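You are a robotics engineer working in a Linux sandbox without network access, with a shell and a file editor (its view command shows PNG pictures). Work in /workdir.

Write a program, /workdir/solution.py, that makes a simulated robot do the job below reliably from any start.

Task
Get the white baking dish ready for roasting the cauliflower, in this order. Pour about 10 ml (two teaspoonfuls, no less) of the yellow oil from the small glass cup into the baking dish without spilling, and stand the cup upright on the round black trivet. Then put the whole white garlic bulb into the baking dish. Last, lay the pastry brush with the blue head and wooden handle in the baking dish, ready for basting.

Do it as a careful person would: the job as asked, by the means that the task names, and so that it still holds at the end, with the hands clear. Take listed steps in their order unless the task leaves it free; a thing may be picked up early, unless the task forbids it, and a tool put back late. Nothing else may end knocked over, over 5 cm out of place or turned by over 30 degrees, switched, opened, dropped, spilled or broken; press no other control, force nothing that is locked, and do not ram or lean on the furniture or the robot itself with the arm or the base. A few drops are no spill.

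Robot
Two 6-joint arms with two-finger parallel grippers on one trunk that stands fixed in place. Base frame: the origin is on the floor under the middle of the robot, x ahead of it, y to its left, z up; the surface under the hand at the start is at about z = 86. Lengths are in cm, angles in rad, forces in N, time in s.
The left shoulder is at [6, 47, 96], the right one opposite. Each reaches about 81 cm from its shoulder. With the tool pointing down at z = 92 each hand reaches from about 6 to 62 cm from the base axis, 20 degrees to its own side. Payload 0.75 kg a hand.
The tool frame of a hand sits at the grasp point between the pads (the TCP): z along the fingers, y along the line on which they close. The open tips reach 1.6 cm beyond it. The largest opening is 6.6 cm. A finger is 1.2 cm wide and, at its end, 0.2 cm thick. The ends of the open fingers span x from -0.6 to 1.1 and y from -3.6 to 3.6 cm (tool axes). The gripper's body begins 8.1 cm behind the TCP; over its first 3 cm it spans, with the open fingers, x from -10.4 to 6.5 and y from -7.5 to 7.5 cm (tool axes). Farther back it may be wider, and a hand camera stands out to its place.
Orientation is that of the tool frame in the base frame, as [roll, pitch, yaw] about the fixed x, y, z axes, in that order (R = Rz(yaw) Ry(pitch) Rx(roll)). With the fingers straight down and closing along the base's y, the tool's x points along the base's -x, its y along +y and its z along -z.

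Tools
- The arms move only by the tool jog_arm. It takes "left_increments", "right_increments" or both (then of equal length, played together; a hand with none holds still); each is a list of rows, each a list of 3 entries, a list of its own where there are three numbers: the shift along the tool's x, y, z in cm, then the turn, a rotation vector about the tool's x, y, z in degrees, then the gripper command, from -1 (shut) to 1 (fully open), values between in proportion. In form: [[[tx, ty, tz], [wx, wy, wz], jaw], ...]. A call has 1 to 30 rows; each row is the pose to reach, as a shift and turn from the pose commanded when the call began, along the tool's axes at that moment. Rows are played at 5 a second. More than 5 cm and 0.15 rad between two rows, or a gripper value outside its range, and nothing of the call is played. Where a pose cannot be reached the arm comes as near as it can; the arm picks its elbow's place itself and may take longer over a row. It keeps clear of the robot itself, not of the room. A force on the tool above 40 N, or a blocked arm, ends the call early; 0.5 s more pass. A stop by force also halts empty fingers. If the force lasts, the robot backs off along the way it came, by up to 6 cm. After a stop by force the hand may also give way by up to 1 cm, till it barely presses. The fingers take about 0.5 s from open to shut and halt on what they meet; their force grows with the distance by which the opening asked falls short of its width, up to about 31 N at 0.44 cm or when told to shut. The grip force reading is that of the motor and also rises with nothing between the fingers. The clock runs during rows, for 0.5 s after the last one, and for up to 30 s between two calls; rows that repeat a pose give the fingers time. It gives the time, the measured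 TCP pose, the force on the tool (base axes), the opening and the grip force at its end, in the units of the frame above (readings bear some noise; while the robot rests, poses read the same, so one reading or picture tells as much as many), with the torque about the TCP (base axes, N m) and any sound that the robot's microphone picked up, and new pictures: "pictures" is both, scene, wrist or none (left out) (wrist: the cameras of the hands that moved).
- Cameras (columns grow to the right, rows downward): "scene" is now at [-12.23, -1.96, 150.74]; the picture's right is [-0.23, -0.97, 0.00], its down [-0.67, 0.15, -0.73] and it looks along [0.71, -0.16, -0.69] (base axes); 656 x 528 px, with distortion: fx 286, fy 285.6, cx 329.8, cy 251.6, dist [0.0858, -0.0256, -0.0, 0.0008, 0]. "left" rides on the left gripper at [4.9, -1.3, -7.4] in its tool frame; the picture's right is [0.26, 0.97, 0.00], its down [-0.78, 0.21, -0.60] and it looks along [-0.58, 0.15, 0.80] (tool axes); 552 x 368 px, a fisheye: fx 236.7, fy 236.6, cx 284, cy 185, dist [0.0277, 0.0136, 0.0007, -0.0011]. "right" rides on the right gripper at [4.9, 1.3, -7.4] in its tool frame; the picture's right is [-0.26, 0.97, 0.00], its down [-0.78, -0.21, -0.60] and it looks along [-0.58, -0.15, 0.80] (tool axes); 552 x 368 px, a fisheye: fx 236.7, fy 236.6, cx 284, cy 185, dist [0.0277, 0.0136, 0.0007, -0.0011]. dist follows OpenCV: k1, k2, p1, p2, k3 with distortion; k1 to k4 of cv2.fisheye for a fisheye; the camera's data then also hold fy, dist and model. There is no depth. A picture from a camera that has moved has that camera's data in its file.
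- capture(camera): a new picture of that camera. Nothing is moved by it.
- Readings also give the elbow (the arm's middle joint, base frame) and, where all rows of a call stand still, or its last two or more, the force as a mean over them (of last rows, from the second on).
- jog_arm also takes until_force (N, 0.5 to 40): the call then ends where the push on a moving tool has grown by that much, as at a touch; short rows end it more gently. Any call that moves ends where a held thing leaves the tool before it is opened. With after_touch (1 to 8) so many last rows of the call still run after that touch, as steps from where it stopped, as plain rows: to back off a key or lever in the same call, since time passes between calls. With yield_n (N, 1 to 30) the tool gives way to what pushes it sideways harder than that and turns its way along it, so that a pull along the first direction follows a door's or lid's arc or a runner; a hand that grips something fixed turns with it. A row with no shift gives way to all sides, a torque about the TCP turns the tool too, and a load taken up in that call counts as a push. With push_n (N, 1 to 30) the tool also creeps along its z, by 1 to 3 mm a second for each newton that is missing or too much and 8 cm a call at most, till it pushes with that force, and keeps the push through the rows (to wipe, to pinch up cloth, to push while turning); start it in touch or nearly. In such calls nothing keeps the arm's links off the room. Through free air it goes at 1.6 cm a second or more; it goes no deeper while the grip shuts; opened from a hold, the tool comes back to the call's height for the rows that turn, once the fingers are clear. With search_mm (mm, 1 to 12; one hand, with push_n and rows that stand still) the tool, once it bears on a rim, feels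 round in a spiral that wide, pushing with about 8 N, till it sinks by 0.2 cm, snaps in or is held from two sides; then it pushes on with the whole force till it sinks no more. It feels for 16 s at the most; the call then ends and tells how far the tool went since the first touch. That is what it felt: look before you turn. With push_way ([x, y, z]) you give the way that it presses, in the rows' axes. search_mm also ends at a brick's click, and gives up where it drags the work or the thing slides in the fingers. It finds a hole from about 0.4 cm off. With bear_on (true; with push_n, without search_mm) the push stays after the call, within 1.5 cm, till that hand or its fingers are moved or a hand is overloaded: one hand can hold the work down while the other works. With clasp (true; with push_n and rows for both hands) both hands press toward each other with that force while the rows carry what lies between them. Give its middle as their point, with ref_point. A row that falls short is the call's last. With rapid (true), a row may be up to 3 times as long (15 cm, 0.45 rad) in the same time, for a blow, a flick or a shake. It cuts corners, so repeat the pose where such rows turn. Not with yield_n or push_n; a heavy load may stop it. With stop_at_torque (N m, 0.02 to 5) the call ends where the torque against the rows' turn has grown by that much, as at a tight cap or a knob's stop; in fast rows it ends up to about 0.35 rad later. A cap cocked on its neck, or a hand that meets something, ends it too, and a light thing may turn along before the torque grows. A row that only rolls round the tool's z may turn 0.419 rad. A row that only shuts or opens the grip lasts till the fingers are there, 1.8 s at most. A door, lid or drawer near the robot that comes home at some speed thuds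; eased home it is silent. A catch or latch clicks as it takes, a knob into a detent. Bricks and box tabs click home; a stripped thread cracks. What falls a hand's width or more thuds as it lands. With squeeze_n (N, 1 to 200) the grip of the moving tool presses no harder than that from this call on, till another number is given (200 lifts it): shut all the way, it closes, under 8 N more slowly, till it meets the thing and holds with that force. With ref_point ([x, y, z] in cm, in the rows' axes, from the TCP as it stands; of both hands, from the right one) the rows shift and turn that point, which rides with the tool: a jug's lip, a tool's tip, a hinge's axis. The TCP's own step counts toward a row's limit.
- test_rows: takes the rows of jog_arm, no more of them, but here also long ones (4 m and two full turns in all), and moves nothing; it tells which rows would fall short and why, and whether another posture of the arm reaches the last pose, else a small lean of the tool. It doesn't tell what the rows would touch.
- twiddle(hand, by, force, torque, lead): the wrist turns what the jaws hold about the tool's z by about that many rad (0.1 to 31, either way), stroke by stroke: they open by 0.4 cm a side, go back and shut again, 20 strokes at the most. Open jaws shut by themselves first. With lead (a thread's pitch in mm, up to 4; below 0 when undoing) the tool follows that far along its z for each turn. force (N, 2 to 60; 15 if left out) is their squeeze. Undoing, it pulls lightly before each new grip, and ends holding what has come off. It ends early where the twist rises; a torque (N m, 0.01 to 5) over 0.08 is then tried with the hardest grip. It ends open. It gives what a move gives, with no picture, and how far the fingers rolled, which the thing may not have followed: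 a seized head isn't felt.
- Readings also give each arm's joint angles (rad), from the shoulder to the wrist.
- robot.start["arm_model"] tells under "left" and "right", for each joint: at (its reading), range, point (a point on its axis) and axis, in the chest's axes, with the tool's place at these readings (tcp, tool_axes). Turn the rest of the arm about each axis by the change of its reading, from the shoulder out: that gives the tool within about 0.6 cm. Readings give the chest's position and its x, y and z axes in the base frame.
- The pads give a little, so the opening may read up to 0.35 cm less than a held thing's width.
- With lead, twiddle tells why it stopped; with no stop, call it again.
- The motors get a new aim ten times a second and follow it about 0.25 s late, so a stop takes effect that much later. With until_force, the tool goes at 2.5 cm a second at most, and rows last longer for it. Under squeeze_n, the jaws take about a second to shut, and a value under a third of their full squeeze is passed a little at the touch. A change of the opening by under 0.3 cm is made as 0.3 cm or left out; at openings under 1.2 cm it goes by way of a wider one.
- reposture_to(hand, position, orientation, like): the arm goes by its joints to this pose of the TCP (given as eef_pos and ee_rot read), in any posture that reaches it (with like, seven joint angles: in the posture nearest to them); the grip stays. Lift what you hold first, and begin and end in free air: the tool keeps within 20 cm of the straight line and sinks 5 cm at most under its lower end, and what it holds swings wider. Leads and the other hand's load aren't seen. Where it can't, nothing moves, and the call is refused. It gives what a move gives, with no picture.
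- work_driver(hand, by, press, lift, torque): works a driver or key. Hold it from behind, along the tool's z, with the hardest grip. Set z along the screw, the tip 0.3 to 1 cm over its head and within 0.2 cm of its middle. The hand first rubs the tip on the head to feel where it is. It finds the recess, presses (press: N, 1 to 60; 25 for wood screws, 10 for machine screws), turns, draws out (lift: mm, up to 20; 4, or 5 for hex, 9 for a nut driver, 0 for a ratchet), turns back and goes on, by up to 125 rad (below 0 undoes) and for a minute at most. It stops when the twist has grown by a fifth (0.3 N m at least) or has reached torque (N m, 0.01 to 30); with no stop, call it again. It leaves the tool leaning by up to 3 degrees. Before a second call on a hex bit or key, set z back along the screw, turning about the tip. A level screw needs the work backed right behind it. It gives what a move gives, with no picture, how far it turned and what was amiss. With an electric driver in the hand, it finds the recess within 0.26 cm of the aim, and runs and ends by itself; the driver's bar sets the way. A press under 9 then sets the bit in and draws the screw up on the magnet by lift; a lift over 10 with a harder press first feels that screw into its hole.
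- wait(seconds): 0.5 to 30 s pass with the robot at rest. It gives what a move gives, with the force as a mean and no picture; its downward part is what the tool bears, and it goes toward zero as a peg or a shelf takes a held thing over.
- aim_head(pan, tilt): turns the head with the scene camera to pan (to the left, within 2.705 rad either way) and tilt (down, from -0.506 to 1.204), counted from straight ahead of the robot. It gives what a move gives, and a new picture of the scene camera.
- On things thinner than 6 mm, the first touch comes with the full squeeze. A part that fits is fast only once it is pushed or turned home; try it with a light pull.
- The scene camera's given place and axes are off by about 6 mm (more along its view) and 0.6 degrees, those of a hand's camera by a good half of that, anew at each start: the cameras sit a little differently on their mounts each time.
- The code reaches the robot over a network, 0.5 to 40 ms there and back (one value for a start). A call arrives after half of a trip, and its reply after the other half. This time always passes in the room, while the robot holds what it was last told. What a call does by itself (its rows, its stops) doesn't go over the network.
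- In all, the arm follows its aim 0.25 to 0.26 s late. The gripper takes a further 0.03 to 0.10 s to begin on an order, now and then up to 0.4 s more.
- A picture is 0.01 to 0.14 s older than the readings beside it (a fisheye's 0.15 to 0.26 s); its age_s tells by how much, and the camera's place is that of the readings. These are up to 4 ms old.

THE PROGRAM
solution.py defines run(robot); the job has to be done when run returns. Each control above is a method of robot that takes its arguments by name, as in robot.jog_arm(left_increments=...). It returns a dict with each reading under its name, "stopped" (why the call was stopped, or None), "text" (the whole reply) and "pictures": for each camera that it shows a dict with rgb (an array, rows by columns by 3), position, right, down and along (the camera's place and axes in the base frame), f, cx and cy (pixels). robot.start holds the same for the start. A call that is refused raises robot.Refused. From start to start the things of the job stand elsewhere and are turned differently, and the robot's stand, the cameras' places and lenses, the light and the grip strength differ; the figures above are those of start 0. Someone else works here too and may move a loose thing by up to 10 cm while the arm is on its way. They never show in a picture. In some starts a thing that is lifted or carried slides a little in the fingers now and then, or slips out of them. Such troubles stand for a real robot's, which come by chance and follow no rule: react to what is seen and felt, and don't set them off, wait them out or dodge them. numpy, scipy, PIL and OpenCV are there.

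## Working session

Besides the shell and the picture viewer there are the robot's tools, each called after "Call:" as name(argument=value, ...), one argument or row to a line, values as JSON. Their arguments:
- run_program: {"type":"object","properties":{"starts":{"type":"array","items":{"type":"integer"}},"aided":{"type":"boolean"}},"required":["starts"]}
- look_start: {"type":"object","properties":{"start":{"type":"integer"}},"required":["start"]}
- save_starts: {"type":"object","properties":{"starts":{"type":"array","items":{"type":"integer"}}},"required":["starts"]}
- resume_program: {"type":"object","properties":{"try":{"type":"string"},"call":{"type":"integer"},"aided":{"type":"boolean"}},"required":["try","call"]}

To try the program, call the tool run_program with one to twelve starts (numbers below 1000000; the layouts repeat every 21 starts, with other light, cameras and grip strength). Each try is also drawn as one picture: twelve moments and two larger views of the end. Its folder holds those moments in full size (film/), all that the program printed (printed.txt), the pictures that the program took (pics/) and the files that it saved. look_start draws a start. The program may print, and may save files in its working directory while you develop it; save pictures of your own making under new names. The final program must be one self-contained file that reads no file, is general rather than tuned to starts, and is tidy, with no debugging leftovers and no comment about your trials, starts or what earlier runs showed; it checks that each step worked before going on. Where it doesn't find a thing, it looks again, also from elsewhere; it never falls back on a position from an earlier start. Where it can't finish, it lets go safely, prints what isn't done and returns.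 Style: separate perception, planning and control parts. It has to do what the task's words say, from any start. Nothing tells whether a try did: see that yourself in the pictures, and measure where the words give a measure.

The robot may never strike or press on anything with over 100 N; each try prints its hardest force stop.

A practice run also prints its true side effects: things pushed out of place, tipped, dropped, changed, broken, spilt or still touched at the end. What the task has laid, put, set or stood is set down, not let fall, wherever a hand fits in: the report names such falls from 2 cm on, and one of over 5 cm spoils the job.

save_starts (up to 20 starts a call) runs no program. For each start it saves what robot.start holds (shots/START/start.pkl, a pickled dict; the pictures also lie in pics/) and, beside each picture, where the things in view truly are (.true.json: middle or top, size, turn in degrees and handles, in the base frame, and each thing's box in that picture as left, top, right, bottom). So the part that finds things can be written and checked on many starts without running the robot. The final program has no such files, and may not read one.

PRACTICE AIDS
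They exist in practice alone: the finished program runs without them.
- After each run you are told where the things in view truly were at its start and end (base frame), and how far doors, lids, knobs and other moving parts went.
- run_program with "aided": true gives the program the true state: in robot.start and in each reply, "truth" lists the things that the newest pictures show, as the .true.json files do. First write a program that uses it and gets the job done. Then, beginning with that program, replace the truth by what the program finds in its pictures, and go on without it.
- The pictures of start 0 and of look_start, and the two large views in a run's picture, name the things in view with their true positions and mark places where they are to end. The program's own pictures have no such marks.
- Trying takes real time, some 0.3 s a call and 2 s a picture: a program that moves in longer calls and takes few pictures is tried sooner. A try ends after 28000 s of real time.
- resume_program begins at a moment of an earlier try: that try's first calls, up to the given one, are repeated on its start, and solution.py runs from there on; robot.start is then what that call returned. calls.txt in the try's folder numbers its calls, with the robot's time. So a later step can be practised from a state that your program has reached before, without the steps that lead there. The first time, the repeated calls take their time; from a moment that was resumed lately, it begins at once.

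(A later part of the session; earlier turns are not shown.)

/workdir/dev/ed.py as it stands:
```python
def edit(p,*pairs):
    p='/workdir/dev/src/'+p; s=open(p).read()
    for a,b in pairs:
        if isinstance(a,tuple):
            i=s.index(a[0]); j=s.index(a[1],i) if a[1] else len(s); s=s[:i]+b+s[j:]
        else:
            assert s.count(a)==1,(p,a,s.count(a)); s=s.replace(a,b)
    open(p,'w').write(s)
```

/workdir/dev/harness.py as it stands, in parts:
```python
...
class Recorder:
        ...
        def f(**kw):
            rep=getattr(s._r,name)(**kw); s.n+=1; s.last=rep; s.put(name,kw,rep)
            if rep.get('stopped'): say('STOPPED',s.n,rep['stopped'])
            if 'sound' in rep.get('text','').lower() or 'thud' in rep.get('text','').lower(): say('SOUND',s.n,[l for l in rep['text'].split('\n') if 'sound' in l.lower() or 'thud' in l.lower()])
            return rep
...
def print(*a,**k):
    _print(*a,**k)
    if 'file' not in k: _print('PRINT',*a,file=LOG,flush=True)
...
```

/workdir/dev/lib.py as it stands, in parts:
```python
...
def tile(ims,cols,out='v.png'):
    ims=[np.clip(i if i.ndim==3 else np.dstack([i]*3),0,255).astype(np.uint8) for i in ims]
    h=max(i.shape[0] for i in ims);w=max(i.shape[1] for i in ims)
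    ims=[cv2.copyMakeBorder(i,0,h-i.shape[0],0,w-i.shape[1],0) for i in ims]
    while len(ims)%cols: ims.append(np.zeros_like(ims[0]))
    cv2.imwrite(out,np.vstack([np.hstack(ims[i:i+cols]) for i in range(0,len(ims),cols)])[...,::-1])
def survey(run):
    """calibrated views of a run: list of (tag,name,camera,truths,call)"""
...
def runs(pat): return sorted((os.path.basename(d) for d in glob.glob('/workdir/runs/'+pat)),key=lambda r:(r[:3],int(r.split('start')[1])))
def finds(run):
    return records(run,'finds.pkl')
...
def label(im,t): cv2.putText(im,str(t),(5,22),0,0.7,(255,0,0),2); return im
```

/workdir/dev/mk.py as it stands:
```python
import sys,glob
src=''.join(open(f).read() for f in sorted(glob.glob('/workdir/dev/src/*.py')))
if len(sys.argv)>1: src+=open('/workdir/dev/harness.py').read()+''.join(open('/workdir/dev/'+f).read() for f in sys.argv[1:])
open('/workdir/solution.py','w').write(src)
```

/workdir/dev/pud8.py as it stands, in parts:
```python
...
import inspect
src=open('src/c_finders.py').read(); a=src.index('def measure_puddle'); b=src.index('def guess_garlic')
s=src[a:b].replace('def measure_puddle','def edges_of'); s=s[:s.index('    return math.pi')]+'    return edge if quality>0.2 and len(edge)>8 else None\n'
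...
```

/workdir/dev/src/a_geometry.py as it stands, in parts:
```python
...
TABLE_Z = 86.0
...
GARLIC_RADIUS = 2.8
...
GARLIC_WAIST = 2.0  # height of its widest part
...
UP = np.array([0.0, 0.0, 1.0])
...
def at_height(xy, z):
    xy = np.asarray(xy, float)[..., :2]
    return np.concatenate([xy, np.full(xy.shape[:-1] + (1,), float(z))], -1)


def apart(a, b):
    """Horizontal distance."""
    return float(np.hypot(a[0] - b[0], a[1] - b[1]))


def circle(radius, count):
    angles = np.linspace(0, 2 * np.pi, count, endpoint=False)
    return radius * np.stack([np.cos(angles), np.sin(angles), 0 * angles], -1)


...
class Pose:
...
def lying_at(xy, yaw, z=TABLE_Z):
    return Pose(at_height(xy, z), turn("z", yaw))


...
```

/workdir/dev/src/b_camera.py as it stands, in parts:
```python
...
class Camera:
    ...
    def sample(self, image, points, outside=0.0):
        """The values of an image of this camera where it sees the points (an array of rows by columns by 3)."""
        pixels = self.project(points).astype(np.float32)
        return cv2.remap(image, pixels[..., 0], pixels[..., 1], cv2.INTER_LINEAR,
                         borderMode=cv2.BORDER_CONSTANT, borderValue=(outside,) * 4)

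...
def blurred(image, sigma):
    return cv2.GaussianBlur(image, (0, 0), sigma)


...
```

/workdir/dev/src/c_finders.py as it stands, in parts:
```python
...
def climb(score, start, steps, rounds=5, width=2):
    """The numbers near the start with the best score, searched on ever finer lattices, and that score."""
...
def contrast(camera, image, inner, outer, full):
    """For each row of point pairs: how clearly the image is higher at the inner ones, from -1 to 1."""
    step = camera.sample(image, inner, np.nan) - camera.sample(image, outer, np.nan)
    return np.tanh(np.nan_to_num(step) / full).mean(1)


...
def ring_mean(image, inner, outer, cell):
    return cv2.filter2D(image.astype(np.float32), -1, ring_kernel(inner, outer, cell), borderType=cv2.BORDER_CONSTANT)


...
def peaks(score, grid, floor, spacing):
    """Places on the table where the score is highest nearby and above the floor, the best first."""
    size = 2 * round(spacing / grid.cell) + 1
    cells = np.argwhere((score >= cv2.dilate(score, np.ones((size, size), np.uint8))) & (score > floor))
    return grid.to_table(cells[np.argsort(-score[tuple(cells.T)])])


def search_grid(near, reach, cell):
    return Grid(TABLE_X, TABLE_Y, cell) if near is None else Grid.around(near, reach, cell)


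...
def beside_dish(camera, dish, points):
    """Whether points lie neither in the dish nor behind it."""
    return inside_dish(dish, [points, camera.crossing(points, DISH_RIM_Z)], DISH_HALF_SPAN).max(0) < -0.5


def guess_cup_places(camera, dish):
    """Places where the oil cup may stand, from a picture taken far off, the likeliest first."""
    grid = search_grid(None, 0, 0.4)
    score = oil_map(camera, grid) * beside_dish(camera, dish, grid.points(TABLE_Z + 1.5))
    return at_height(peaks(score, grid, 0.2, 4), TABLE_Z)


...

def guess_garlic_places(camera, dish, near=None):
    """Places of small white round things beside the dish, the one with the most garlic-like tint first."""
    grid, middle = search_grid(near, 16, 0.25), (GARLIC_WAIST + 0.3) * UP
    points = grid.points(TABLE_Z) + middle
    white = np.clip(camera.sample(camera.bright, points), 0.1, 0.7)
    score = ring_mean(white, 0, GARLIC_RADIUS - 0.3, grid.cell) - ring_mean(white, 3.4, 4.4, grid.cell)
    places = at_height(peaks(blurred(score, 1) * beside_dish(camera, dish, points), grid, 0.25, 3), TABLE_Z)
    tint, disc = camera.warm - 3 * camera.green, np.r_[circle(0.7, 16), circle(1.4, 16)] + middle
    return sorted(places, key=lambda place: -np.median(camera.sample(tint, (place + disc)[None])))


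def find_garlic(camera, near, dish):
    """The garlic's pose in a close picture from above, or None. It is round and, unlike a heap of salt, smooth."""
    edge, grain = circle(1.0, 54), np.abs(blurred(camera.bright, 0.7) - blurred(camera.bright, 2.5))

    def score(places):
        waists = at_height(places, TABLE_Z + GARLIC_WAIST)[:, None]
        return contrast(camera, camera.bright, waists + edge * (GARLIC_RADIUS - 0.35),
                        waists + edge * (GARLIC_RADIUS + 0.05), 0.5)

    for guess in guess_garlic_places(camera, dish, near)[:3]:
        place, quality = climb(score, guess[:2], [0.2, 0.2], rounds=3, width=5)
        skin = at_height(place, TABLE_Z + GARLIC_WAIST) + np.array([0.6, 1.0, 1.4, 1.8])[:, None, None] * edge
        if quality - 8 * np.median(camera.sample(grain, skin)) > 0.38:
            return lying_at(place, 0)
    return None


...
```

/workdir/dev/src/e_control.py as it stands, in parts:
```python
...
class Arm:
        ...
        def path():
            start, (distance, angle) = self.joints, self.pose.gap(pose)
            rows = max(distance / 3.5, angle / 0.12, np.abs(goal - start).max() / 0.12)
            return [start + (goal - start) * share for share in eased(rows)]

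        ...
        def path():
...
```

Call:
run_program(
  starts=[75,76,77,78,79,80,81,82,83,84,85,86],
)

```text
start 75: the program ran to its end; ended at 276 s after 170 calls; force stops 0; side effects: none; picture: runs/036_start75/film.png
truly, at the start (base frame, cm): glass oil cup middle [73.1, -34.8, 88.2], turned -82.0 degrees; baking dish middle [42.5, -4.7, 88.7], turned 87.0 degrees; trivet middle [36.8, -45.4, 86.9], turned 167.0 degrees; garlic bulb middle [47.5, -28.1, 88.6], turned 145.0 degrees; pastry brush middle [45.6, 24.0, 86.6], turned -102.0 degrees; hot plate dial middle [64.4, 50.5, 89.2], turned to -0.0 degrees (shut 0.0, open -240.0); steel pot middle [78.5, 53.5, 99.9], turned -90.0 degrees; hot plate middle [78.4, 53.5, 89.7], turned -90.0 degrees
truly, at the end (base frame, cm): glass oil cup middle [37.1, -45.8, 90.0], turned -114.0 degrees; baking dish middle [42.5, -4.7, 88.7], turned 87.0 degrees; trivet middle [36.8, -45.4, 86.9], turned 167.0 degrees; garlic bulb middle [46.0, -10.4, 89.2], turned 163.0 degrees; pastry brush middle [38.2, -4.1, 87.2], turned -93.0 degrees; hot plate dial middle [64.4, 50.5, 89.2], turned to -0.0 degrees (shut 0.0, open -240.0); teaspoon middle [62.5, -63.0, 86.7], turned -86.0 degrees
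truly, parts that move: hot plate dial turns from 0 (shut) to -240 (open) degrees: -0 at the start, -0 to -0 on the way, -0 at the end
Poured about 11.1 ml.
Done.

start 76: the program ran to its end; ended at 267 s after 166 calls; force stops 0; side effects: none; picture: runs/036_start76/film.png
truly, at the start (base frame, cm): glass oil cup middle [74.8, -22.3, 88.2], turned 58.0 degrees; baking dish middle [38.0, -1.0, 88.7], turned -90.0 degrees; trivet middle [38.8, -41.4, 86.9], turned 154.0 degrees; garlic bulb middle [38.0, -24.3, 88.6], turned 13.0 degrees; pastry brush middle [48.7, 21.8, 86.6], turned 166.0 degrees; hot plate dial middle [59.4, 55.5, 89.2], turned to -0.0 degrees (shut 0.0, open -240.0); steel pot middle [73.5, 58.5, 99.9], turned -90.0 degrees; seasoning dish middle [58.2, -21.9, 87.2], turned -91.0 degrees; pepper dish middle [58.8, -9.8, 87.2], turned -90.0 degrees; hot plate middle [73.4, 58.5, 89.7], turned -90.0 degrees
truly, at the end (base frame, cm): glass oil cup middle [39.3, -41.3, 90.0], turned 87.0 degrees; baking dish middle [38.0, -1.0, 88.7], turned -90.0 degrees; trivet middle [38.8, -41.4, 86.9], turned 154.0 degrees; garlic bulb middle [41.2, -7.1, 89.2], turned 27.0 degrees; pastry brush middle [33.4, -1.1, 87.2], turned 90.0 degrees; hot plate dial middle [59.4, 55.5, 89.2], turned to -0.0 degrees (shut 0.0, open -240.0); teaspoon middle [57.5, -58.0, 86.7], turned -86.0 degrees; steel pot middle [73.5, 58.5, 99.9], turned -90.0 degrees; whisk middle [68.0, -71.5, 88.3], turned 2.0 degrees
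truly, parts that move: hot plate dial turns from 0 (shut) to -240 (open) degrees: -0 at the start, -0 to -0 on the way, -0 at the end
Poured about 11.2 ml.
Done.

start 77: the program ran to its end; ended at 283 s after 167 calls; force stops 0; side effects: none; picture: runs/036_start77/film.png
truly, at the start (base frame, cm): glass oil cup middle [79.3, -28.6, 88.2], turned 170.0 degrees; baking dish middle [43.0, -6.0, 88.7], turned -90.0 degrees; trivet middle [55.8, -42.8, 86.9], turned 82.0 degrees; garlic bulb middle [34.0, -36.9, 88.6], turned -95.0 degrees; pastry brush middle [37.1, 20.7, 86.6], turned -38.0 degrees; seasoning dish middle [63.2, -26.8, 87.2], turned -91.0 degrees; pepper dish middle [63.8, -14.8, 87.2], turned -90.0 degrees; salt dish middle [64.0, -4.0, 87.2], turned -91.0 degrees
truly, at the end (base frame, cm): glass oil cup middle [56.3, -42.8, 90.0], turned 154.0 degrees; baking dish middle [43.0, -6.0, 88.7], turned -90.0 degrees; trivet middle [55.8, -42.8, 86.9], turned 82.0 degrees; garlic bulb middle [47.1, -11.3, 89.2], turned -74.0 degrees; pastry brush middle [39.0, -5.7, 87.2], turned -88.0 degrees; hot plate dial middle [64.4, 50.5, 89.2], turned to -0.0 degrees (shut 0.0, open -240.0); teaspoon middle [62.5, -63.0, 86.7], turned -86.0 degrees
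truly, parts that move: hot plate dial turns from 0 (shut) to -240 (open) degrees: -0 at the start, -0 to -0 on the way, -0 at the end
Poured about 12.0 ml.
Done.

start 78: the program ran to its end; ended at 269 s after 159 calls; force stops 0; side effects: none; picture: runs/036_start78/film.png
truly, at the start (base frame, cm): glass oil cup middle [66.6, -20.1, 88.2], turned 88.0 degrees; baking dish middle [37.3, -4.0, 88.7], turned -179.0 degrees; trivet middle [32.9, -43.5, 86.9], turned -135.0 degrees; garlic bulb middle [33.4, -24.8, 88.6], turned 71.0 degrees; pastry brush middle [39.1, 24.6, 86.6], turned 133.0 degrees; seasoning dish middle [58.2, -21.8, 87.2], turned -91.0 degrees; pepper dish middle [58.8, -9.8, 87.2], turned -90.0 degrees; salt dish middle [59.0, 1.0, 87.2], turned -91.0 degrees
truly, at the end (base frame, cm): glass oil cup middle [33.4, -43.8, 90.0], turned 51.0 degrees; baking dish middle [37.3, -4.0, 88.7], turned -179.0 degrees; trivet middle [32.9, -43.5, 86.9], turned -134.0 degrees; garlic bulb middle [31.2, -7.5, 89.2], turned 90.0 degrees; pastry brush middle [36.6, 0.4, 87.2], turned 180.0 degrees; hot plate dial middle [59.4, 55.5, 89.2], turned to -0.0 degrees (shut 0.0, open -240.0); teaspoon middle [57.5, -58.0, 86.7], turned -86.0 degrees; steel pot middle [73.5, 58.5, 99.9], turned -90.0 degrees; whisk middle [68.0, -71.5, 88.3], turned 2.0 degrees; hot plate middle [73.4, 58.5, 89.7], turned -90.0 degrees
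truly, parts that move: hot plate dial turns from 0 (shut) to -240 (open) degrees: -0 at the start, -0 to -0 on the way, -0 at the end
Poured about 11.1 ml.
Done.

start 79: the program ran to its end; ended at 266 s after 158 calls; force stops 0; side effects: none; picture: runs/036_start79/film.png
truly, at the start (base frame, cm): glass oil cup middle [69.1, -18.2, 88.2], turned -83.0 degrees; baking dish middle [37.0, 3.0, 88.7], turned -83.0 degrees; trivet middle [31.5, -34.7, 86.9], turned -12.0 degrees; garlic bulb middle [32.3, -18.6, 88.6], turned -110.0 degrees; pastry brush middle [35.1, 34.5, 86.6], turned 74.0 degrees; salt dish middle [59.0, 6.0, 87.2], turned -91.0 degrees; pepper dish middle [58.8, -4.8, 87.2], turned -90.0 degrees; teaspoon middle [57.5, -53.0, 86.7], turned -86.0 degrees
truly, at the end (base frame, cm): glass oil cup middle [32.0, -34.6, 90.0], turned -21.0 degrees; baking dish middle [37.0, 3.0, 88.7], turned -83.0 degrees; trivet middle [31.5, -34.7, 86.9], turned -12.0 degrees; garlic bulb middle [40.7, -2.9, 89.2], turned -105.0 degrees; pastry brush middle [32.6, 2.1, 87.2], turned 97.0 degrees; hot plate dial middle [59.4, 60.5, 89.2], turned to -0.0 degrees (shut 0.0, open -240.0); teaspoon middle [57.5, -53.0, 86.7], turned -86.0 degrees; whisk middle [68.0, -66.5, 88.3], turned 2.0 degrees; steel pot middle [73.5, 63.5, 99.9], turned -90.0 degrees
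truly, parts that move: hot plate dial turns from 0 (shut) to -240 (open) degrees: -0 at the start, -0 to -0 on the way, -0 at the end
Poured about 11.5 ml.
Done.

start 80: the program ran to its end; ended at 266 s after 162 calls; force stops 0; side effects: none; picture: runs/036_start80/film.png
truly, at the start (base frame, cm): glass oil cup middle [69.6, -21.9, 88.2], turned 53.0 degrees; baking dish middle [36.2, 0.2, 88.7], turned -106.0 degrees; trivet middle [32.3, -42.0, 86.9], turned -128.0 degrees; garlic bulb middle [42.5, -23.4, 88.6], turned -31.0 degrees; pastry brush middle [37.6, 25.2, 86.6], turned -176.0 degrees; seasoning dish middle [58.2, -21.8, 87.2], turned -91.0 degrees; pepper dish middle [58.8, -9.8, 87.2], turned -90.0 degrees; salt dish middle [59.0, 1.0, 87.2], turned -91.0 degrees
truly, at the end (base frame, cm): glass oil cup middle [32.5, -42.3, 90.0], turned 3.0 degrees; baking dish middle [36.2, 0.2, 88.7], turned -107.0 degrees; trivet middle [32.3, -42.0, 86.9], turned -129.0 degrees; garlic bulb middle [37.7, -6.6, 89.2], turned -12.0 degrees; pastry brush middle [32.1, 2.7, 87.2], turned 74.0 degrees; hot plate dial middle [59.4, 55.5, 89.2], turned to -0.0 degrees (shut 0.0, open -240.0); teaspoon middle [57.5, -58.0, 86.7], turned -86.0 degrees; steel pot middle [73.5, 58.5, 99.9], turned -90.0 degrees; whisk middle [68.0, -71.5, 88.3], turned 2.0 degrees
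truly, parts that move: hot plate dial turns from 0 (shut) to -240 (open) degrees: -0 at the start, -0 to -0 on the way, -0 at the end
Poured about 11.8 ml.
Done.

start 81: the program ran to its end; ended at 308 s after 187 calls; force stops 0; side effects: none; picture: runs/036_start81/film.png
truly, at the start (base frame, cm): glass oil cup middle [79.2, -24.2, 88.2], turned -17.0 degrees; baking dish middle [39.2, -10.1, 88.7], turned 99.0 degrees; trivet middle [59.8, -42.4, 86.9], turned -84.0 degrees; garlic bulb middle [42.3, -36.9, 88.6], turned 171.0 degrees; pastry brush middle [50.9, 26.5, 86.6], turned 103.0 degrees; hot plate dial middle [64.4, 50.5, 89.2], turned to -0.0 degrees (shut 0.0, open -240.0); seasoning dish middle [63.2, -26.8, 87.2], turned -91.0 degrees; pepper dish middle [63.8, -14.8, 87.2], turned -90.0 degrees; steel pot middle [78.5, 53.5, 99.9], turned -90.0 degrees; hot plate middle [78.4, 53.5, 89.7], turned -90.0 degrees
truly, at the end (base frame, cm): glass oil cup middle [60.5, -42.4, 90.0], turned -28.0 degrees; baking dish middle [39.2, -10.1, 88.7], turned 99.0 degrees; trivet middle [59.8, -42.4, 86.9], turned -84.0 degrees; garlic bulb middle [43.4, -15.4, 89.2], turned -164.0 degrees; pastry brush middle [34.8, -11.3, 87.2], turned 98.0 degrees; hot plate dial middle [64.4, 50.5, 89.2], turned to -0.0 degrees (shut 0.0, open -240.0); teaspoon middle [62.5, -63.0, 86.7], turned -86.0 degrees
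truly, parts that move: hot plate dial turns from 0 (shut) to -240 (open) degrees: -0 at the start, -0 to -0 on the way, -0 at the end
Poured about 11.5 ml.
Setback: the garlic is no longer where it was.
Setback: the garlic is no longer where it was.
Setback: the brush is no longer where it was.
Done.

start 82: the program ran to its end; ended at 282 s after 175 calls; force stops 0; side effects: none; picture: runs/036_start82/film.png
truly, at the start (base frame, cm): glass oil cup middle [68.0, -27.0, 88.2], turned -26.0 degrees; baking dish middle [38.6, -11.2, 88.7], turned 1.0 degrees; trivet middle [40.0, -48.2, 86.9], turned -27.0 degrees; garlic bulb middle [29.5, -28.8, 88.6], turned 68.0 degrees; pastry brush middle [51.3, 18.1, 86.6], turned 171.0 degrees; hot plate dial middle [59.4, 50.5, 89.2], turned to -0.0 degrees (shut 0.0, open -240.0); seasoning dish middle [58.2, -26.9, 87.2], turned -91.0 degrees; pepper dish middle [58.8, -14.8, 87.2], turned -90.0 degrees
truly, at the end (base frame, cm): glass oil cup middle [40.6, -48.3, 90.0], turned -44.0 degrees; baking dish middle [38.5, -11.0, 88.7], turned 1.0 degrees; trivet middle [40.0, -48.2, 86.9], turned -27.0 degrees; garlic bulb middle [32.6, -14.3, 89.2], turned 82.0 degrees; pastry brush middle [38.4, -6.9, 87.2], turned 179.0 degrees; hot plate dial middle [59.4, 50.5, 89.2], turned to -0.0 degrees (shut 0.0, open -240.0); teaspoon middle [57.5, -63.0, 86.7], turned -86.0 degrees; steel pot middle [73.5, 53.5, 99.9], turned -90.0 degrees
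truly, parts that move: hot plate dial turns from 0 (shut) to -240 (open) degrees: -0 at the start, -0 to -0 on the way, -0 at the end
Poured about 12.1 ml.
Setback: the brush is no longer where it was.
Done.

start 83: the program ran to its end; ended at 269 s after 165 calls; force stops 0; side effects: none; picture: runs/036_start83/film.png
truly, at the start (base frame, cm): glass oil cup middle [67.1, -15.8, 88.2], turned 178.0 degrees; baking dish middle [36.3, 2.3, 88.7], turned -167.0 degrees; trivet middle [48.9, -36.4, 86.9], turned 173.0 degrees; garlic bulb middle [30.0, -20.8, 88.6], turned -27.0 degrees; pastry brush middle [48.2, 24.9, 86.6], turned -8.0 degrees; salt dish middle [59.0, 1.0, 87.2], turned -91.0 degrees; teaspoon middle [57.5, -58.0, 86.7], turned -86.0 degrees; pepper dish middle [58.8, -9.8, 87.2], turned -90.0 degrees
truly, at the end (base frame, cm): glass oil cup middle [49.5, -36.5, 90.0], turned 153.0 degrees; baking dish middle [36.3, 2.3, 88.7], turned -167.0 degrees; trivet middle [48.9, -36.4, 86.9], turned 173.0 degrees; garlic bulb middle [31.4, -2.1, 89.2], turned -13.0 degrees; pastry brush middle [34.8, 6.4, 87.2], turned 13.0 degrees; hot plate dial middle [59.4, 55.5, 89.2], turned to -0.0 degrees (shut 0.0, open -240.0); teaspoon middle [57.5, -58.0, 86.7], turned -86.0 degrees; steel pot middle [73.5, 58.5, 99.9], turned -90.0 degrees; whisk middle [68.0, -71.5, 88.3], turned 2.0 degrees
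truly, parts that move: hot plate dial turns from 0 (shut) to -240 (open) degrees: -0 at the start, -0 to -0 on the way, -0 at the end
Poured about 11.5 ml.
Done.

start 84: the program ran to its end; ended at 268 s after 160 calls; force stops 0; side effects: none; picture: runs/036_start84/film.png
truly, at the start (base frame, cm): glass oil cup middle [78.0, -29.3, 88.2], turned 175.0 degrees; baking dish middle [35.4, -1.8, 88.7], turned -171.0 degrees; trivet middle [35.0, -48.8, 86.9], turned 35.0 degrees; garlic bulb middle [34.1, -29.1, 88.6], turned 96.0 degrees; pastry brush middle [46.0, 23.8, 86.6], turned -42.0 degrees; hot plate dial middle [59.4, 50.5, 89.2], turned to -0.0 degrees (shut 0.0, open -240.0); seasoning dish middle [58.2, -26.8, 87.2], turned -91.0 degrees; pepper dish middle [58.8, -14.8, 87.2], turned -90.0 degrees
truly, at the end (base frame, cm): glass oil cup middle [35.6, -49.2, 90.0], turned 120.0 degrees; baking dish middle [35.4, -1.8, 88.7], turned -171.0 degrees; trivet middle [35.0, -48.8, 86.9], turned 35.0 degrees; garlic bulb middle [29.6, -5.8, 89.2], turned 124.0 degrees; pastry brush middle [34.4, 3.0, 87.2], turned 8.0 degrees; hot plate dial middle [59.4, 50.5, 89.2], turned to -0.0 degrees (shut 0.0, open -240.0); teaspoon middle [57.5, -63.0, 86.7], turned -86.0 degrees; steel pot middle [73.5, 53.5, 99.9], turned -90.0 degrees; hot plate middle [73.4, 53.5, 89.7], turned -90.0 degrees
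truly, parts that move: hot plate dial turns from 0 (shut) to -240 (open) degrees: -0 at the start, -0 to -0 on the way, -0 at the end
Poured about 12.3 ml.
Done.

start 85: the program ran to its end; ended at 291 s after 181 calls; force stops 0; side effects: none; picture: runs/036_start85/film.png
truly, at the start (base frame, cm): glass oil cup middle [75.5, -28.5, 88.2], turned 64.0 degrees; baking dish middle [38.0, -6.0, 88.7], turned -90.0 degrees; trivet middle [54.5, -41.7, 86.9], turned 79.0 degrees; garlic bulb middle [38.2, -35.6, 88.6], turned -129.0 degrees; pastry brush middle [40.0, 20.0, 86.6], turned -10.0 degrees; hot plate dial middle [59.4, 50.5, 89.2], turned to -0.0 degrees (shut 0.0, open -240.0); seasoning dish middle [58.2, -26.9, 87.2], turned -91.0 degrees; steel pot middle [73.5, 53.5, 99.9], turned -90.0 degrees; pepper dish middle [58.8, -14.8, 87.2], turned -90.0 degrees; hot plate middle [73.4, 53.5, 89.7], turned -90.0 degrees; salt dish middle [59.0, -4.0, 87.2], turned -91.0 degrees
truly, at the end (base frame, cm): glass oil cup middle [55.1, -41.7, 90.0], turned 72.0 degrees; baking dish middle [38.0, -6.0, 88.7], turned -90.0 degrees; trivet middle [54.5, -41.7, 86.9], turned 79.0 degrees; garlic bulb middle [40.9, -11.7, 89.2], turned -103.0 degrees; pastry brush middle [33.7, -6.4, 87.2], turned 90.0 degrees; hot plate dial middle [59.4, 50.5, 89.2], turned to -0.0 degrees (shut 0.0, open -240.0); teaspoon middle [57.5, -63.0, 86.7], turned -86.0 degrees; steel pot middle [73.5, 53.5, 99.9], turned -90.0 degrees
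truly, parts that move: hot plate dial turns from 0 (shut) to -240 (open) degrees: -0 at the start, -0 to -0 on the way, -0 at the end
Poured about 11.0 ml.
Setback: the left hand lost what it held.
Done.

start 86: the program ran to its end; ended at 274 s after 168 calls; force stops 0; side effects: none; picture: runs/036_start86/film.png
truly, at the start (base frame, cm): glass oil cup middle [73.3, -22.0, 88.2], turned -168.0 degrees; baking dish middle [33.3, -1.5, 88.7], turned -101.0 degrees; trivet middle [39.5, -45.3, 86.9], turned -45.0 degrees; garlic bulb middle [37.6, -23.1, 88.6], turned -83.0 degrees; pastry brush middle [39.5, 22.9, 86.6], turned -163.0 degrees; seasoning dish middle [58.2, -21.9, 87.2], turned -91.0 degrees; hot plate dial middle [59.4, 55.5, 89.2], turned to -0.0 degrees (shut 0.0, open -240.0); pepper dish middle [58.8, -9.8, 87.2], turned -90.0 degrees
truly, at the end (base frame, cm): glass oil cup middle [40.0, -45.3, 90.0], turned -142.0 degrees; baking dish middle [33.3, -1.5, 88.7], turned -101.0 degrees; trivet middle [39.5, -45.3, 86.9], turned -45.0 degrees; garlic bulb middle [35.2, -8.3, 89.2], turned -82.0 degrees; pastry brush middle [28.7, -0.8, 87.2], turned 79.0 degrees; hot plate dial middle [59.4, 55.5, 89.2], turned to -0.0 degrees (shut 0.0, open -240.0); teaspoon middle [57.5, -58.0, 86.7], turned -86.0 degrees; steel pot middle [73.5, 58.5, 99.9], turned -90.0 degrees; whisk middle [68.0, -71.5, 88.3], turned 2.0 degrees
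truly, parts that move: hot plate dial turns from 0 (shut) to -240 (open) degrees: -0 at the start, -0 to -0 on the way, -0 at the end
Poured about 12.4 ml.
Setback: the brush is no longer where it was.
Done.
```

```bash
cd /workdir/dev; grep -n "find_garlic \|PRINT" ../runs/036_start81/log.txt | cut -c1-120; echo; grep -n -B5 -A6 "lost what" ../runs/036_start85/log.txt | cut -c1-150; echo; tail -12 ../runs/036_start82/log.txt | cut -c1-150; python - <<'E'
from lib import *
r='036_start81'; S={n:cam for tag,c,cam,T,n in survey(r)}; F=[f for f in finds(r) if f[0]=='find_garlic']
tile([label(S[f[1]].rgb.astype(np.uint8).copy()[::1,::1],f"{f[1]} {None if f[5] is None else f[5][0][:2].round(1)}") for f in F[:6]],3)
im=cv2.imread('v.png'); cv2.imwrite('v.png',cv2.resize(im,None,fx=.75,fy=.75,interpolation=cv2.INTER_AREA))
E
```

```text
89:PRINT Poured about 11.5 ml.
108:    find_garlic w [ 42.75 -36.65  86.  ] yaw 0 tilt 0.0 q0.71 0.0s | true None 
110:    find_garlic w None q0.07 0.0s | true None 
111:PRINT Setback: the garlic is no longer where it was.
116:    find_garlic w [ 42.75 -36.65  86.  ] yaw 0 tilt 0.0 q0.76 0.0s | true None 
118:    find_garlic w None q0.07 0.0s | true None 
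119:PRINT Setback: the garlic is no longer where it was.
124:    find_garlic w [ 42.75 -36.65  86.  ] yaw 0 tilt 0.0 q0.72 0.1s | true None 
126:    find_garlic w [ 42.8  -36.65  86.  ] yaw 0 tilt 0.0 q0.74 0.0s | true None 
128:    find_garlic w [ 42.8  -36.65  86.  ] yaw 0 tilt 0.0 q0.67 0.0s | true None 
147:PRINT Setback: the brush is no longer where it was.
170:PRINT Done.

130-    find_brush w [40.96 19.95 86.  ] yaw -11 tilt 0.0 q0.76 0.1s | true None 
131-#150 t235.4 l [42.3 19.7 87.9] err [ 0.  -0.1  0.1] [-0. -0. -0.] q [1.2 0.1 1.6 0.4] w 3.81 
132-    take 2.09 22.5
133-STOPPED 152 stopped in row 10 (left hand): the held thing left the tool; the commanded pose is now the measured one
134-#152 t240.6 l [42.4 19.6 95.2] err [ 0.  -0.   0.4] [ 0. -0.  0.] q [1.1 0.1 1.8 0.4] w 0.0 stopped in row 10 (left hand): the held thing left the
135:PRINT Setback: the left hand lost what it held.
136-#154 t245.9 l [42.4 19.7 99. ] err [-0.  -0.1  0.5] [-1. -0.  0.] q [1.  0.1 1.9 0.4] w 3.81 
137-#155 t249.2 l [ 33.9  49.4 112. ] err [-0.1 -0.1 -0.4] [-1.  0. -0.] q [ 1.6  0.   1.7 -0. ] w 3.81 
138-    find_dish s [38.18 -6.17 86.  ] yaw 88 tilt 0.0 q0.26 0.5s | true None 
139-    find_brush s [41.45 19.35 86.6 ] yaw -12 tilt 0.0 q0.69 0.3s | true None 
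140-    find_brush_in_dish s None q0.69 0.3s | true None 
141-    find_brush s [41.6 19.3 86.6] yaw -12 tilt 0.0 q0.77 0.1s | true None 

#165 t263.2 l [37.7 -6.  95.6] err [ 0.1  0.2 -0.7] [ 1.  0. -0.] q [1.  0.1 1.1 1. ] w 2.11 
#166 t264.6 l [37.7 -6.  95.6] err [ 0.2  0.1 -0.5] [ 1. -0. -0.] q [1.  0.1 1.1 1. ] w 2.11 
#167 t265.9 l [37.7 -6.  95.6] err [ 0.1 -0.   0.3] [-0. -0. -0.] q [1.  0.1 1.1 1. ] w 2.11 
    dish_has_moved s False q0.18 0.6s | true None 
#169 t269.0 l [37.7 -6.  89.6] err [ 0.   0.1 -0. ] [-0. -0.  0.] q [1.1 0.1 0.9 1. ] w 2.11 
#170 t271.0 l [37.7 -6.  88.2] err [ 0.  -0.2  0.6] [-1. -0.  0.] q [1.1 0.1 0.8 1. ] w 2.11 
#172 t276.6 l [37.7 -6.4 97.3] err [-0.1  0.2  0. ] [ 0.  0. -0.] q [0.9 0.1 1.1 1. ] w 3.0 
#173 t281.4 l [ 33.9  49.4 112. ] err [ 0.2 -0.2  0.1] [-0. -0. -0.] q [ 1.6  0.   1.7 -0. ] w 3.0 
    find_dish s [ 38.92 -10.85  86.  ] yaw 0 tilt 0.0 q0.22 0.4s | true None 
    find_brush s [38.99 -6.95 86.6 ] yaw 180 tilt 0.0 q0.67 0.2s | true None 
    find_brush_in_dish s [38.99 -6.95 86.6 ] yaw 180 tilt 0.0 q0.67 0.2s | true None 
PRINT Done.
```

View /workdir/dev/v.png

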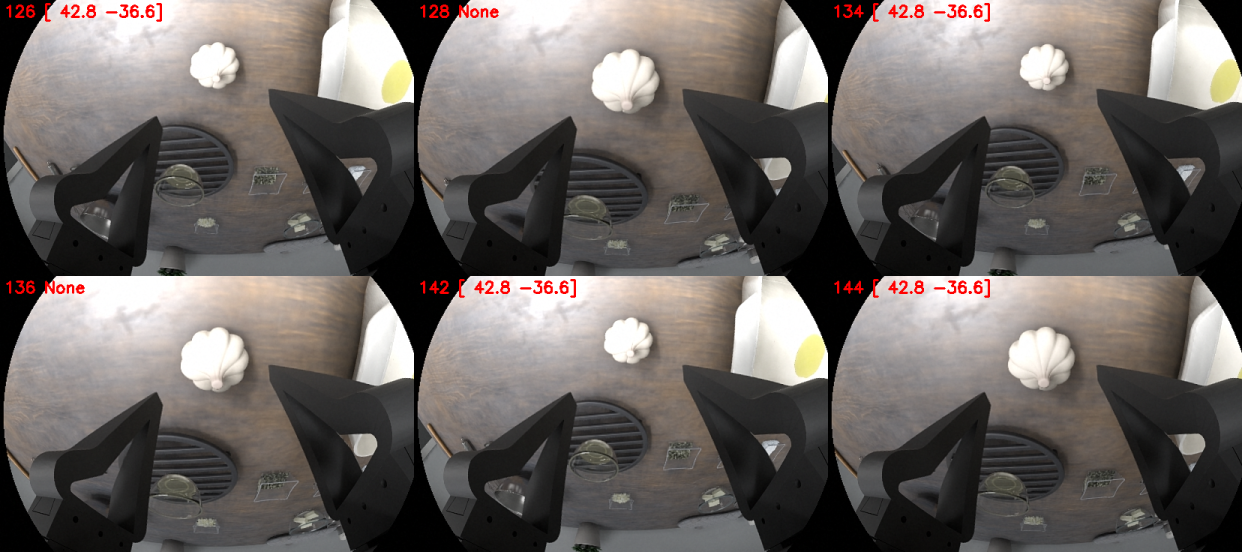

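```bash
cd /workdir/dev; cat reg.py; python - <<'E'
from lib import *
r='036_start81'; S={n:cam for tag,c,cam,T,n in survey(r)}; F=[f for f in finds(r) if f[0]=='find_garlic']; ims=[]
for f in F[:6]:
    cam=S[f[1]]; near=f[4][0]; dish=Pose(*f[4][1])
    grid, middle = search_grid(near, 16, 0.25), (GARLIC_WAIST + 0.3) * UP
    points = grid.points(TABLE_Z) + middle
    white = np.clip(cam.sample(cam.bright, points), 0.1, 0.7)
    score = blurred(ring_mean(white, 0, GARLIC_RADIUS - 0.3, grid.cell) - ring_mean(white, 3.4, 4.4, grid.cell),1)
    g=guess_garlic_places(cam,dish,near)
    print(f[1],np.exp(cam.wood).round(),score[56:73,56:73].max(),[p[:2] for p in g])
    ims.append(cv2.resize(white*360,None,fx=1.5,fy=1.5))
tile(ims,6)
E
```

```text
"""regression of the finders on all stored runs"""
from lib import *
from collections import defaultdict
R=defaultdict(list); Q=[]
_c=climb
def climb(*a,**k):
    r=_c(*a,**k); Q.append(r[1]); return r
_p=peaks; P=[]
def peaks(score,*a): P.append(score.max()); return _p(score,*a)
import lib; lib.climb=climb; lib.peaks=peaks
for r in runs(sys.argv[1]):
    S={v[4]:v for v in survey(r)}
    for name,n,_,_,args,res in finds(r):
        if n not in S: continue
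        tag,cam,c,T,_=S[n]; Q.clear(); P.clear()
        if 'baking dish' not in T: continue
        d=T['baking dish']; dish=lying_at(d['centre'],d['yaw'])
        def note(k,f,thing,q=None):
            p=None if f is None else getattr(f,'position',f); R[k].append((r[:3]+'_'+r[9:],n,np.inf if p is None else apart(p,T[thing]['centre']),q if q is not None else max(Q,default=0)))
        if name=='find_garlic': note(name,find_garlic(c,args[0],dish),'garlic bulb')
        if name=='find_cup': note(name+str(len(args)),find_cup(c,*args),'glass oil cup')
        if name=='find_brush' and len(args)<2: note(name+cam,find_brush(c,*args),'pastry brush')
        if name=='find_dish':
            note(name,find_dish(c),'baking dish'); P.clear(); g=find_garlic_in_dish(c,dish)
            if inside_dish(dish,np.array(T['garlic bulb']['centre']))>1: note('garlic in',g,'garlic bulb',P[0])
            else:
                note('garlic not in',np.array(T['garlic bulb']['centre']) if g is None else None,'garlic bulb',-P[0])
                G=[p for p in guess_garlic_places(c,dish) if apart(p,(6,-47))<68]; note('garlic guess',G[0] if G else None,'garlic bulb',-len(G))
            if 'take_cup' in tag: G=list(guess_cup_places(c,dish)); note('cup guess',G[0] if G else None,'glass oil cup',-len(G))
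        if name=='find_trivet': f=find_trivet(c); note(name,f,'trivet',P[0])
for k,v in R.items():
    e=np.array([x[2] for x in v]); q=np.array([x[3] for x in v]); ok=e<3
    print(k,len(v),'err',np.percentile(e[ok],[50,100]),'q',np.sort(q[ok])[:4],'bad',[(a,b,round(c,1),round(float(d),2)) for a,b,c,d in v if not c<3][:8])
126 [110. 103.  99.] 0.25487718 [array([ 36. , -50.5]), array([ 42.75, -36.75])]
128 [96. 92. 88.] 0.24555859 [array([ 37.75, -30.9 ]), array([ 38.25, -50.4 ])]
134 [103.  97.  93.] 0.28766745 [array([ 35.75, -50.5 ]), array([ 42.75, -36.75])]
136 [100.  96.  93.] 0.24591213 [array([ 37.75, -30.9 ]), array([ 37.75, -50.15])]
142 [109. 103.  99.] 0.25812528 [array([ 36. , -50.5]), array([ 42.75, -37.  ])]
144 [92. 87. 84.] 0.25878847 [array([ 37.75, -30.9 ]), array([ 42.75, -36.9 ]), array([ 37.75, -50.15])]
```

```bash
cd /workdir/dev; cat > reg2.py <<'E'
from lib import *
def variant(camera, near, dish, floor):
    grid, middle = search_grid(near, 16, 0.25), (GARLIC_WAIST + 0.3) * UP
    points = grid.points(TABLE_Z) + middle
    white = np.clip(camera.sample(camera.bright, points), 0.1, 0.7)
    sc = blurred(ring_mean(white, 0, GARLIC_RADIUS - 0.3, grid.cell) - ring_mean(white, 3.4, 4.4, grid.cell),1)* beside_dish(camera, dish, points)
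    places = at_height(peaks(sc, grid, floor, 3), TABLE_Z)
    edge, grain = circle(1.0, 54), np.abs(blurred(camera.bright, 0.7) - blurred(camera.bright, 2.5))
    def score(places):
        waists = at_height(places, TABLE_Z + GARLIC_WAIST)[:, None]
        return contrast(camera, camera.bright, waists + edge * (GARLIC_RADIUS - 0.35), waists + edge * (GARLIC_RADIUS + 0.05), 0.5)
    out=[]
    for guess in places:
        place, quality = climb(score, guess[:2], [0.2, 0.2], rounds=3, width=5)
        skin = at_height(place, TABLE_Z + GARLIC_WAIST) + np.array([0.6, 1.0, 1.4, 1.8])[:, None, None] * edge
        i,j=np.round((grid.corner-guess[:2])/grid.cell).astype(int)
        out.append((place,sc[i,j],quality - 8 * np.median(camera.sample(grain, skin))))
    return out
T_,F_=[],[]
for r in runs('02[6-8]_*')+runs('03[06]_*'):
    F=[f for f in finds(r) if f[0]=='find_garlic']
    if not F: continue
    S={n:(cam,T) for tag,c,cam,T,n in survey(r)}
    for f in F:
        cam,T=S[f[1]]
        if len(f[4])>1 and isinstance(f[4][1],tuple): dish=Pose(*f[4][1])
        else: d=T['baking dish']; dish=lying_at(d['centre'],d['yaw'])
        true=T['garlic bulb']['centre'] if T else f[5][0] if f[5] is not None else f[4][0]
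        o=variant(cam,f[4][0],dish,0.08); hit=[x for x in o if apart(x[0],true)<1.5]
        T_.append((hit[0][1] if hit else -1,hit[0][2] if hit else -1,r,f[1],len(o)))
        F_+=[(x[1],x[2],r,f[1],x[0].round()) for x in o if apart(x[0],true)>=1.5]
f=lambda L:[(round(float(x[0]),2),round(float(x[1]),2))+x[2:] for x in L]
print(len(T_),'low guess',f(sorted(T_)[:10])); print('low q',f(sorted(T_,key=lambda x:x[1])[:8])); print(len(F_),'false q',f(sorted(F_,key=lambda x:-x[1])[:6])); print(max(x[4] for x in T_))
E
python reg2.py
```

```text
146 low guess [(-1.0, -1.0, '027_start16', 152, 1), (-1.0, -1.0, '027_start16', 159, 1), (-1.0, -1.0, '028_start19', 107, 1), (-1.0, -1.0, '028_start19', 109, 10), (0.11, 0.3, '027_start16', 150, 4), (0.12, 0.3, '027_start16', 157, 4), (0.25, 0.67, '036_start81', 128, 6), (0.25, 0.68, '036_start81', 136, 6), (0.25, 0.69, '036_start81', 126, 5), (0.26, 0.71, '036_start81', 142, 5)]
low q [(-1.0, -1.0, '027_start16', 152, 1), (-1.0, -1.0, '027_start16', 159, 1), (-1.0, -1.0, '028_start19', 107, 1), (-1.0, -1.0, '028_start19', 109, 10), (0.11, 0.3, '027_start16', 150, 4), (0.12, 0.3, '027_start16', 157, 4), (0.41, 0.51, '030_start68', 140, 1), (0.44, 0.54, '027_start5', 100, 1)]
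222 false q [(0.21, 0.18, '030_start63', 135, array([ 32., -36.])), (0.22, 0.18, '036_start84', 129, array([ 31., -35.])), (0.18, 0.17, '026_start15', 99, array([ 31., -30.])), (0.29, 0.17, '030_start63', 132, array([ 31., -36.])), (0.18, 0.17, '036_start79', 123, array([ 33., -35.])), (0.13, 0.17, '036_start76', 135, array([ 35., -30.]))]
10
```

```bash
cd /workdir/dev; python - <<'E'
from lib import *
ims=[]
for r,ns in (('027_start16',(150,152)),('028_start19',(107,109))):
    S={n:(cam,T) for tag,c,cam,T,n in survey(r)}
    for f in finds(r):
        if f[0]=='find_garlic' and f[1] in ns:
            cam,T=S[f[1]]; print(r,f[1],f[4][0],T['garlic bulb']['centre'],f[5] and f[5][0]); ims.append(cv2.resize(cam.rgb,None,fx=.55,fy=.55))
tile(ims,4)
E
```

```text
027_start16 150 [ 38.5 -11.   86. ] [32.3, -18.6, 88.6] NoneTraceback (most recent call last):
  File "<stdin>", line 7, in <module>
ValueError: The truth value of an array with more than one element is ambiguous. Use a.any() or a.all()
```

View /workdir/dev/v.png

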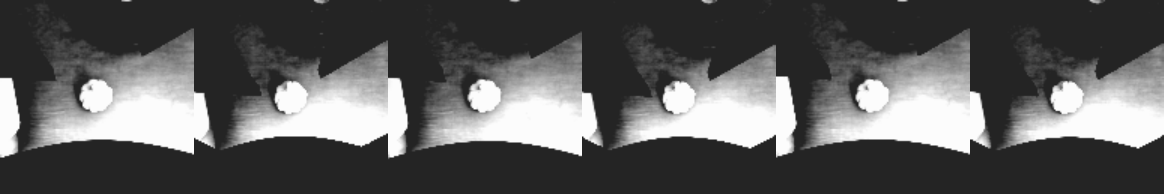

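```bash
cd /workdir/dev; cat > /tmp/e.py <<'E'
import sys; sys.path.insert(0,'/workdir/dev')
from ed import edit
edit('c_finders.py',
("def guess_garlic_places(camera, dish, near=None):","def guess_garlic_places(camera, dish, near=None, faintest=0.25):"),
("grid, 0.25, 3), TABLE_Z)\n    tint","grid, faintest, 3), TABLE_Z)\n    tint"),
("guess_garlic_places(camera, dish, near)[:3]:","guess_garlic_places(camera, dish, near, faintest=0.1):"))
E
python /tmp/e.py; cd ../runs; grep -H "PRINT Setback" 02[6-9]*/log.txt 03*/log.txt | sed 's/.*Setback: //' | sort | uniq -c; grep -H -B1 "lost what" 0*/log.txt | grep -v PRINT | cut -c1-150
```

```text
      6 the brush is no longer where it was.
      3 the cup gave only 0 ml.
      1 the dish is out of reach.
      4 the garlic is no longer where it was.
      6 the garlic is out of reach.
      3 the left hand lost what it held.
      1 the left hand missed its grip.
      1 the right arm cannot reach [36.  3. 96.].
      1 the right arm cannot reach [36.  3. 97.].
      1 the right arm cannot reach [36.  9. 96.].
      7 the trivet is nowhere to be seen.
026_start14/log.txt-#151 t264.6 l [38.6 20.6 95.4] err [ 0.   0.1 -1.3] [ 0.  0. -0.] q [ 1.9 -0.   0.8  0. ] w 0.0 stopped in row 7 (left hand): the 
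--
027_start5/log.txt-#126 t222.1 l [42.5 28.8 95.3] err [-0.1 -0.1 -3.3] [-0.  0. -0.] q [ 1.9  0.1  1.  -0.6] w 0.0 stopped in row 5 (left hand): the h
--
036_start85/log.txt-#152 t240.6 l [42.4 19.6 95.2] err [ 0.  -0.   0.4] [ 0. -0.  0.] q [1.1 0.1 1.8 0.4] w 0.0 stopped in row 10 (left hand): the hel
```

```bash
cd /workdir/dev; cat > marg.py <<'E'
"""margins of the finders on stored runs, from their own arguments"""
from lib import *
import lib
from collections import defaultdict
Q=[];P=[];R=defaultdict(list)
_c,_p,_s=climb,peaks,scatter
def climb(*a,**k): r=_c(*a,**k); Q.append(r[1]); return r
def scatter(*a,**k): r=_s(*a,**k); Q.append(r[1]); return r
def peaks(score,*a): P.append(score.max()); return _p(score,*a)
lib.climb,lib.peaks,lib.scatter=climb,peaks,scatter
for pat in sys.argv[1:]:
  for r in runs(pat):
    S={v[4]:v for v in survey(r)}; key=r[:3]+'_'+r[9:]; first=True
    for name,n,_,_,args,res in finds(r):
        if name in('measure_puddle','find_brush_in_dish','dish_has_moved'): continue
        args=[Pose(*a) if isinstance(a,tuple) else a for a in args]; c=S[n][2]; Q.clear(); P.clear()
        f=getattr(lib,name)(c,*args); k=name+('_w' if c.fisheye else '_s')+(str(len(args)) if name in('find_cup','find_brush') else '')
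        R[k].append((f is not None,max(Q,default=0) if Q else P[0] if P else 0,key,n))
        if name=='find_cup' and len(args)==1: R['cup ring'].append((f is not None,P[0],key,n))
        if name=='find_dish':
            R['dish fullness'].append((f is not None,P[0] if P else 0,key,n))
            if first and f is not None:
                first=False; F=finds(r); cup=next(x[5][0] for x in F if x[0]=='find_cup' and x[5] is not None)
                G=[p for p in guess_cup_places(c,f) if apart(p,(6,-47))<81]; i=[j for j,p in enumerate(G) if apart(p,cup)<5]; R['cup guess'].append((i==[0],P[-1],key,n))
                ga=next((x[5][0] for x in F if x[0]=='find_garlic' and x[5] is not None),None)
                if ga is not None:
                    G=[p for p in guess_garlic_places(c,f) if apart(p,(6,-47))<68]; i=[j for j,p in enumerate(G) if apart(p,ga)<4]; R['garlic guess'].append((i==[0],P[-1],key,n))
for k,v in sorted(R.items()):
    ok=sorted(x[1:] for x in v if x[0]); print(k,len(v),'med %.2f'%ok[len(ok)//2][0],'low',[f'{q:.2f} {a}#{n}' for q,a,n in ok[:3]],'MISS',[f'{q:.2f} {a}#{n}' for o,q,a,n in v if not o][:6])
E
python marg.py '030_*' '036_*'; python mk.py x_none.py
```

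```text
cup guess 24 med 0.87 low ['0.84 036_84#35', '0.84 036_79#35', '0.85 030_64#35'] MISS []
cup ring 72 med 0.56 low ['0.44 036_83#39', '0.47 030_72#39', '0.47 030_69#39'] MISS []
dish fullness 131 med 0.96 low ['0.83 030_70#173', '0.84 030_72#160', '0.85 036_82#174'] MISS []
find_brush_s0 30 med 0.64 low ['0.48 030_63#149', '0.53 030_67#159', '0.55 036_81#160'] MISS []
find_brush_s2 27 med 0.70 low ['0.61 030_74#167', '0.67 036_83#165', '0.67 036_79#158'] MISS []
find_brush_w1 59 med 0.73 low ['0.55 036_81#165', '0.59 036_75#156', '0.63 036_75#158'] MISS ['0.00 030_68#161', '0.09 036_86#146']
find_cup_w1 72 med 0.66 low ['0.47 036_83#39', '0.50 030_72#39', '0.50 030_69#39'] MISS []
find_cup_w2 24 med 0.53 low ['0.46 036_79#118', '0.47 036_82#123', '0.48 036_78#117'] MISS []
find_dish_s 131 med 0.28 low ['0.17 036_86#167', '0.17 036_86#137', '0.19 036_80#141'] MISS []
find_garlic_in_dish_s 24 med 0.62 low ['0.46 030_74#147', '0.49 036_83#143', '0.50 030_68#154'] MISS []
find_garlic_w 76 med 0.74 low ['0.56 030_68#140', '0.60 030_68#138', '0.60 030_67#141'] MISS []
find_held_cup_w 121 med 0.50 low ['0.30 036_79#105', '0.35 030_70#123', '0.39 036_82#110'] MISS []
find_trivet_s 72 med 0.64 low ['0.53 036_77#119', '0.53 030_66#129', '0.54 030_64#124'] MISS []
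garlic guess 24 med 0.54 low ['0.45 036_83#35', '0.45 036_78#35', '0.45 030_69#35'] MISS []
```

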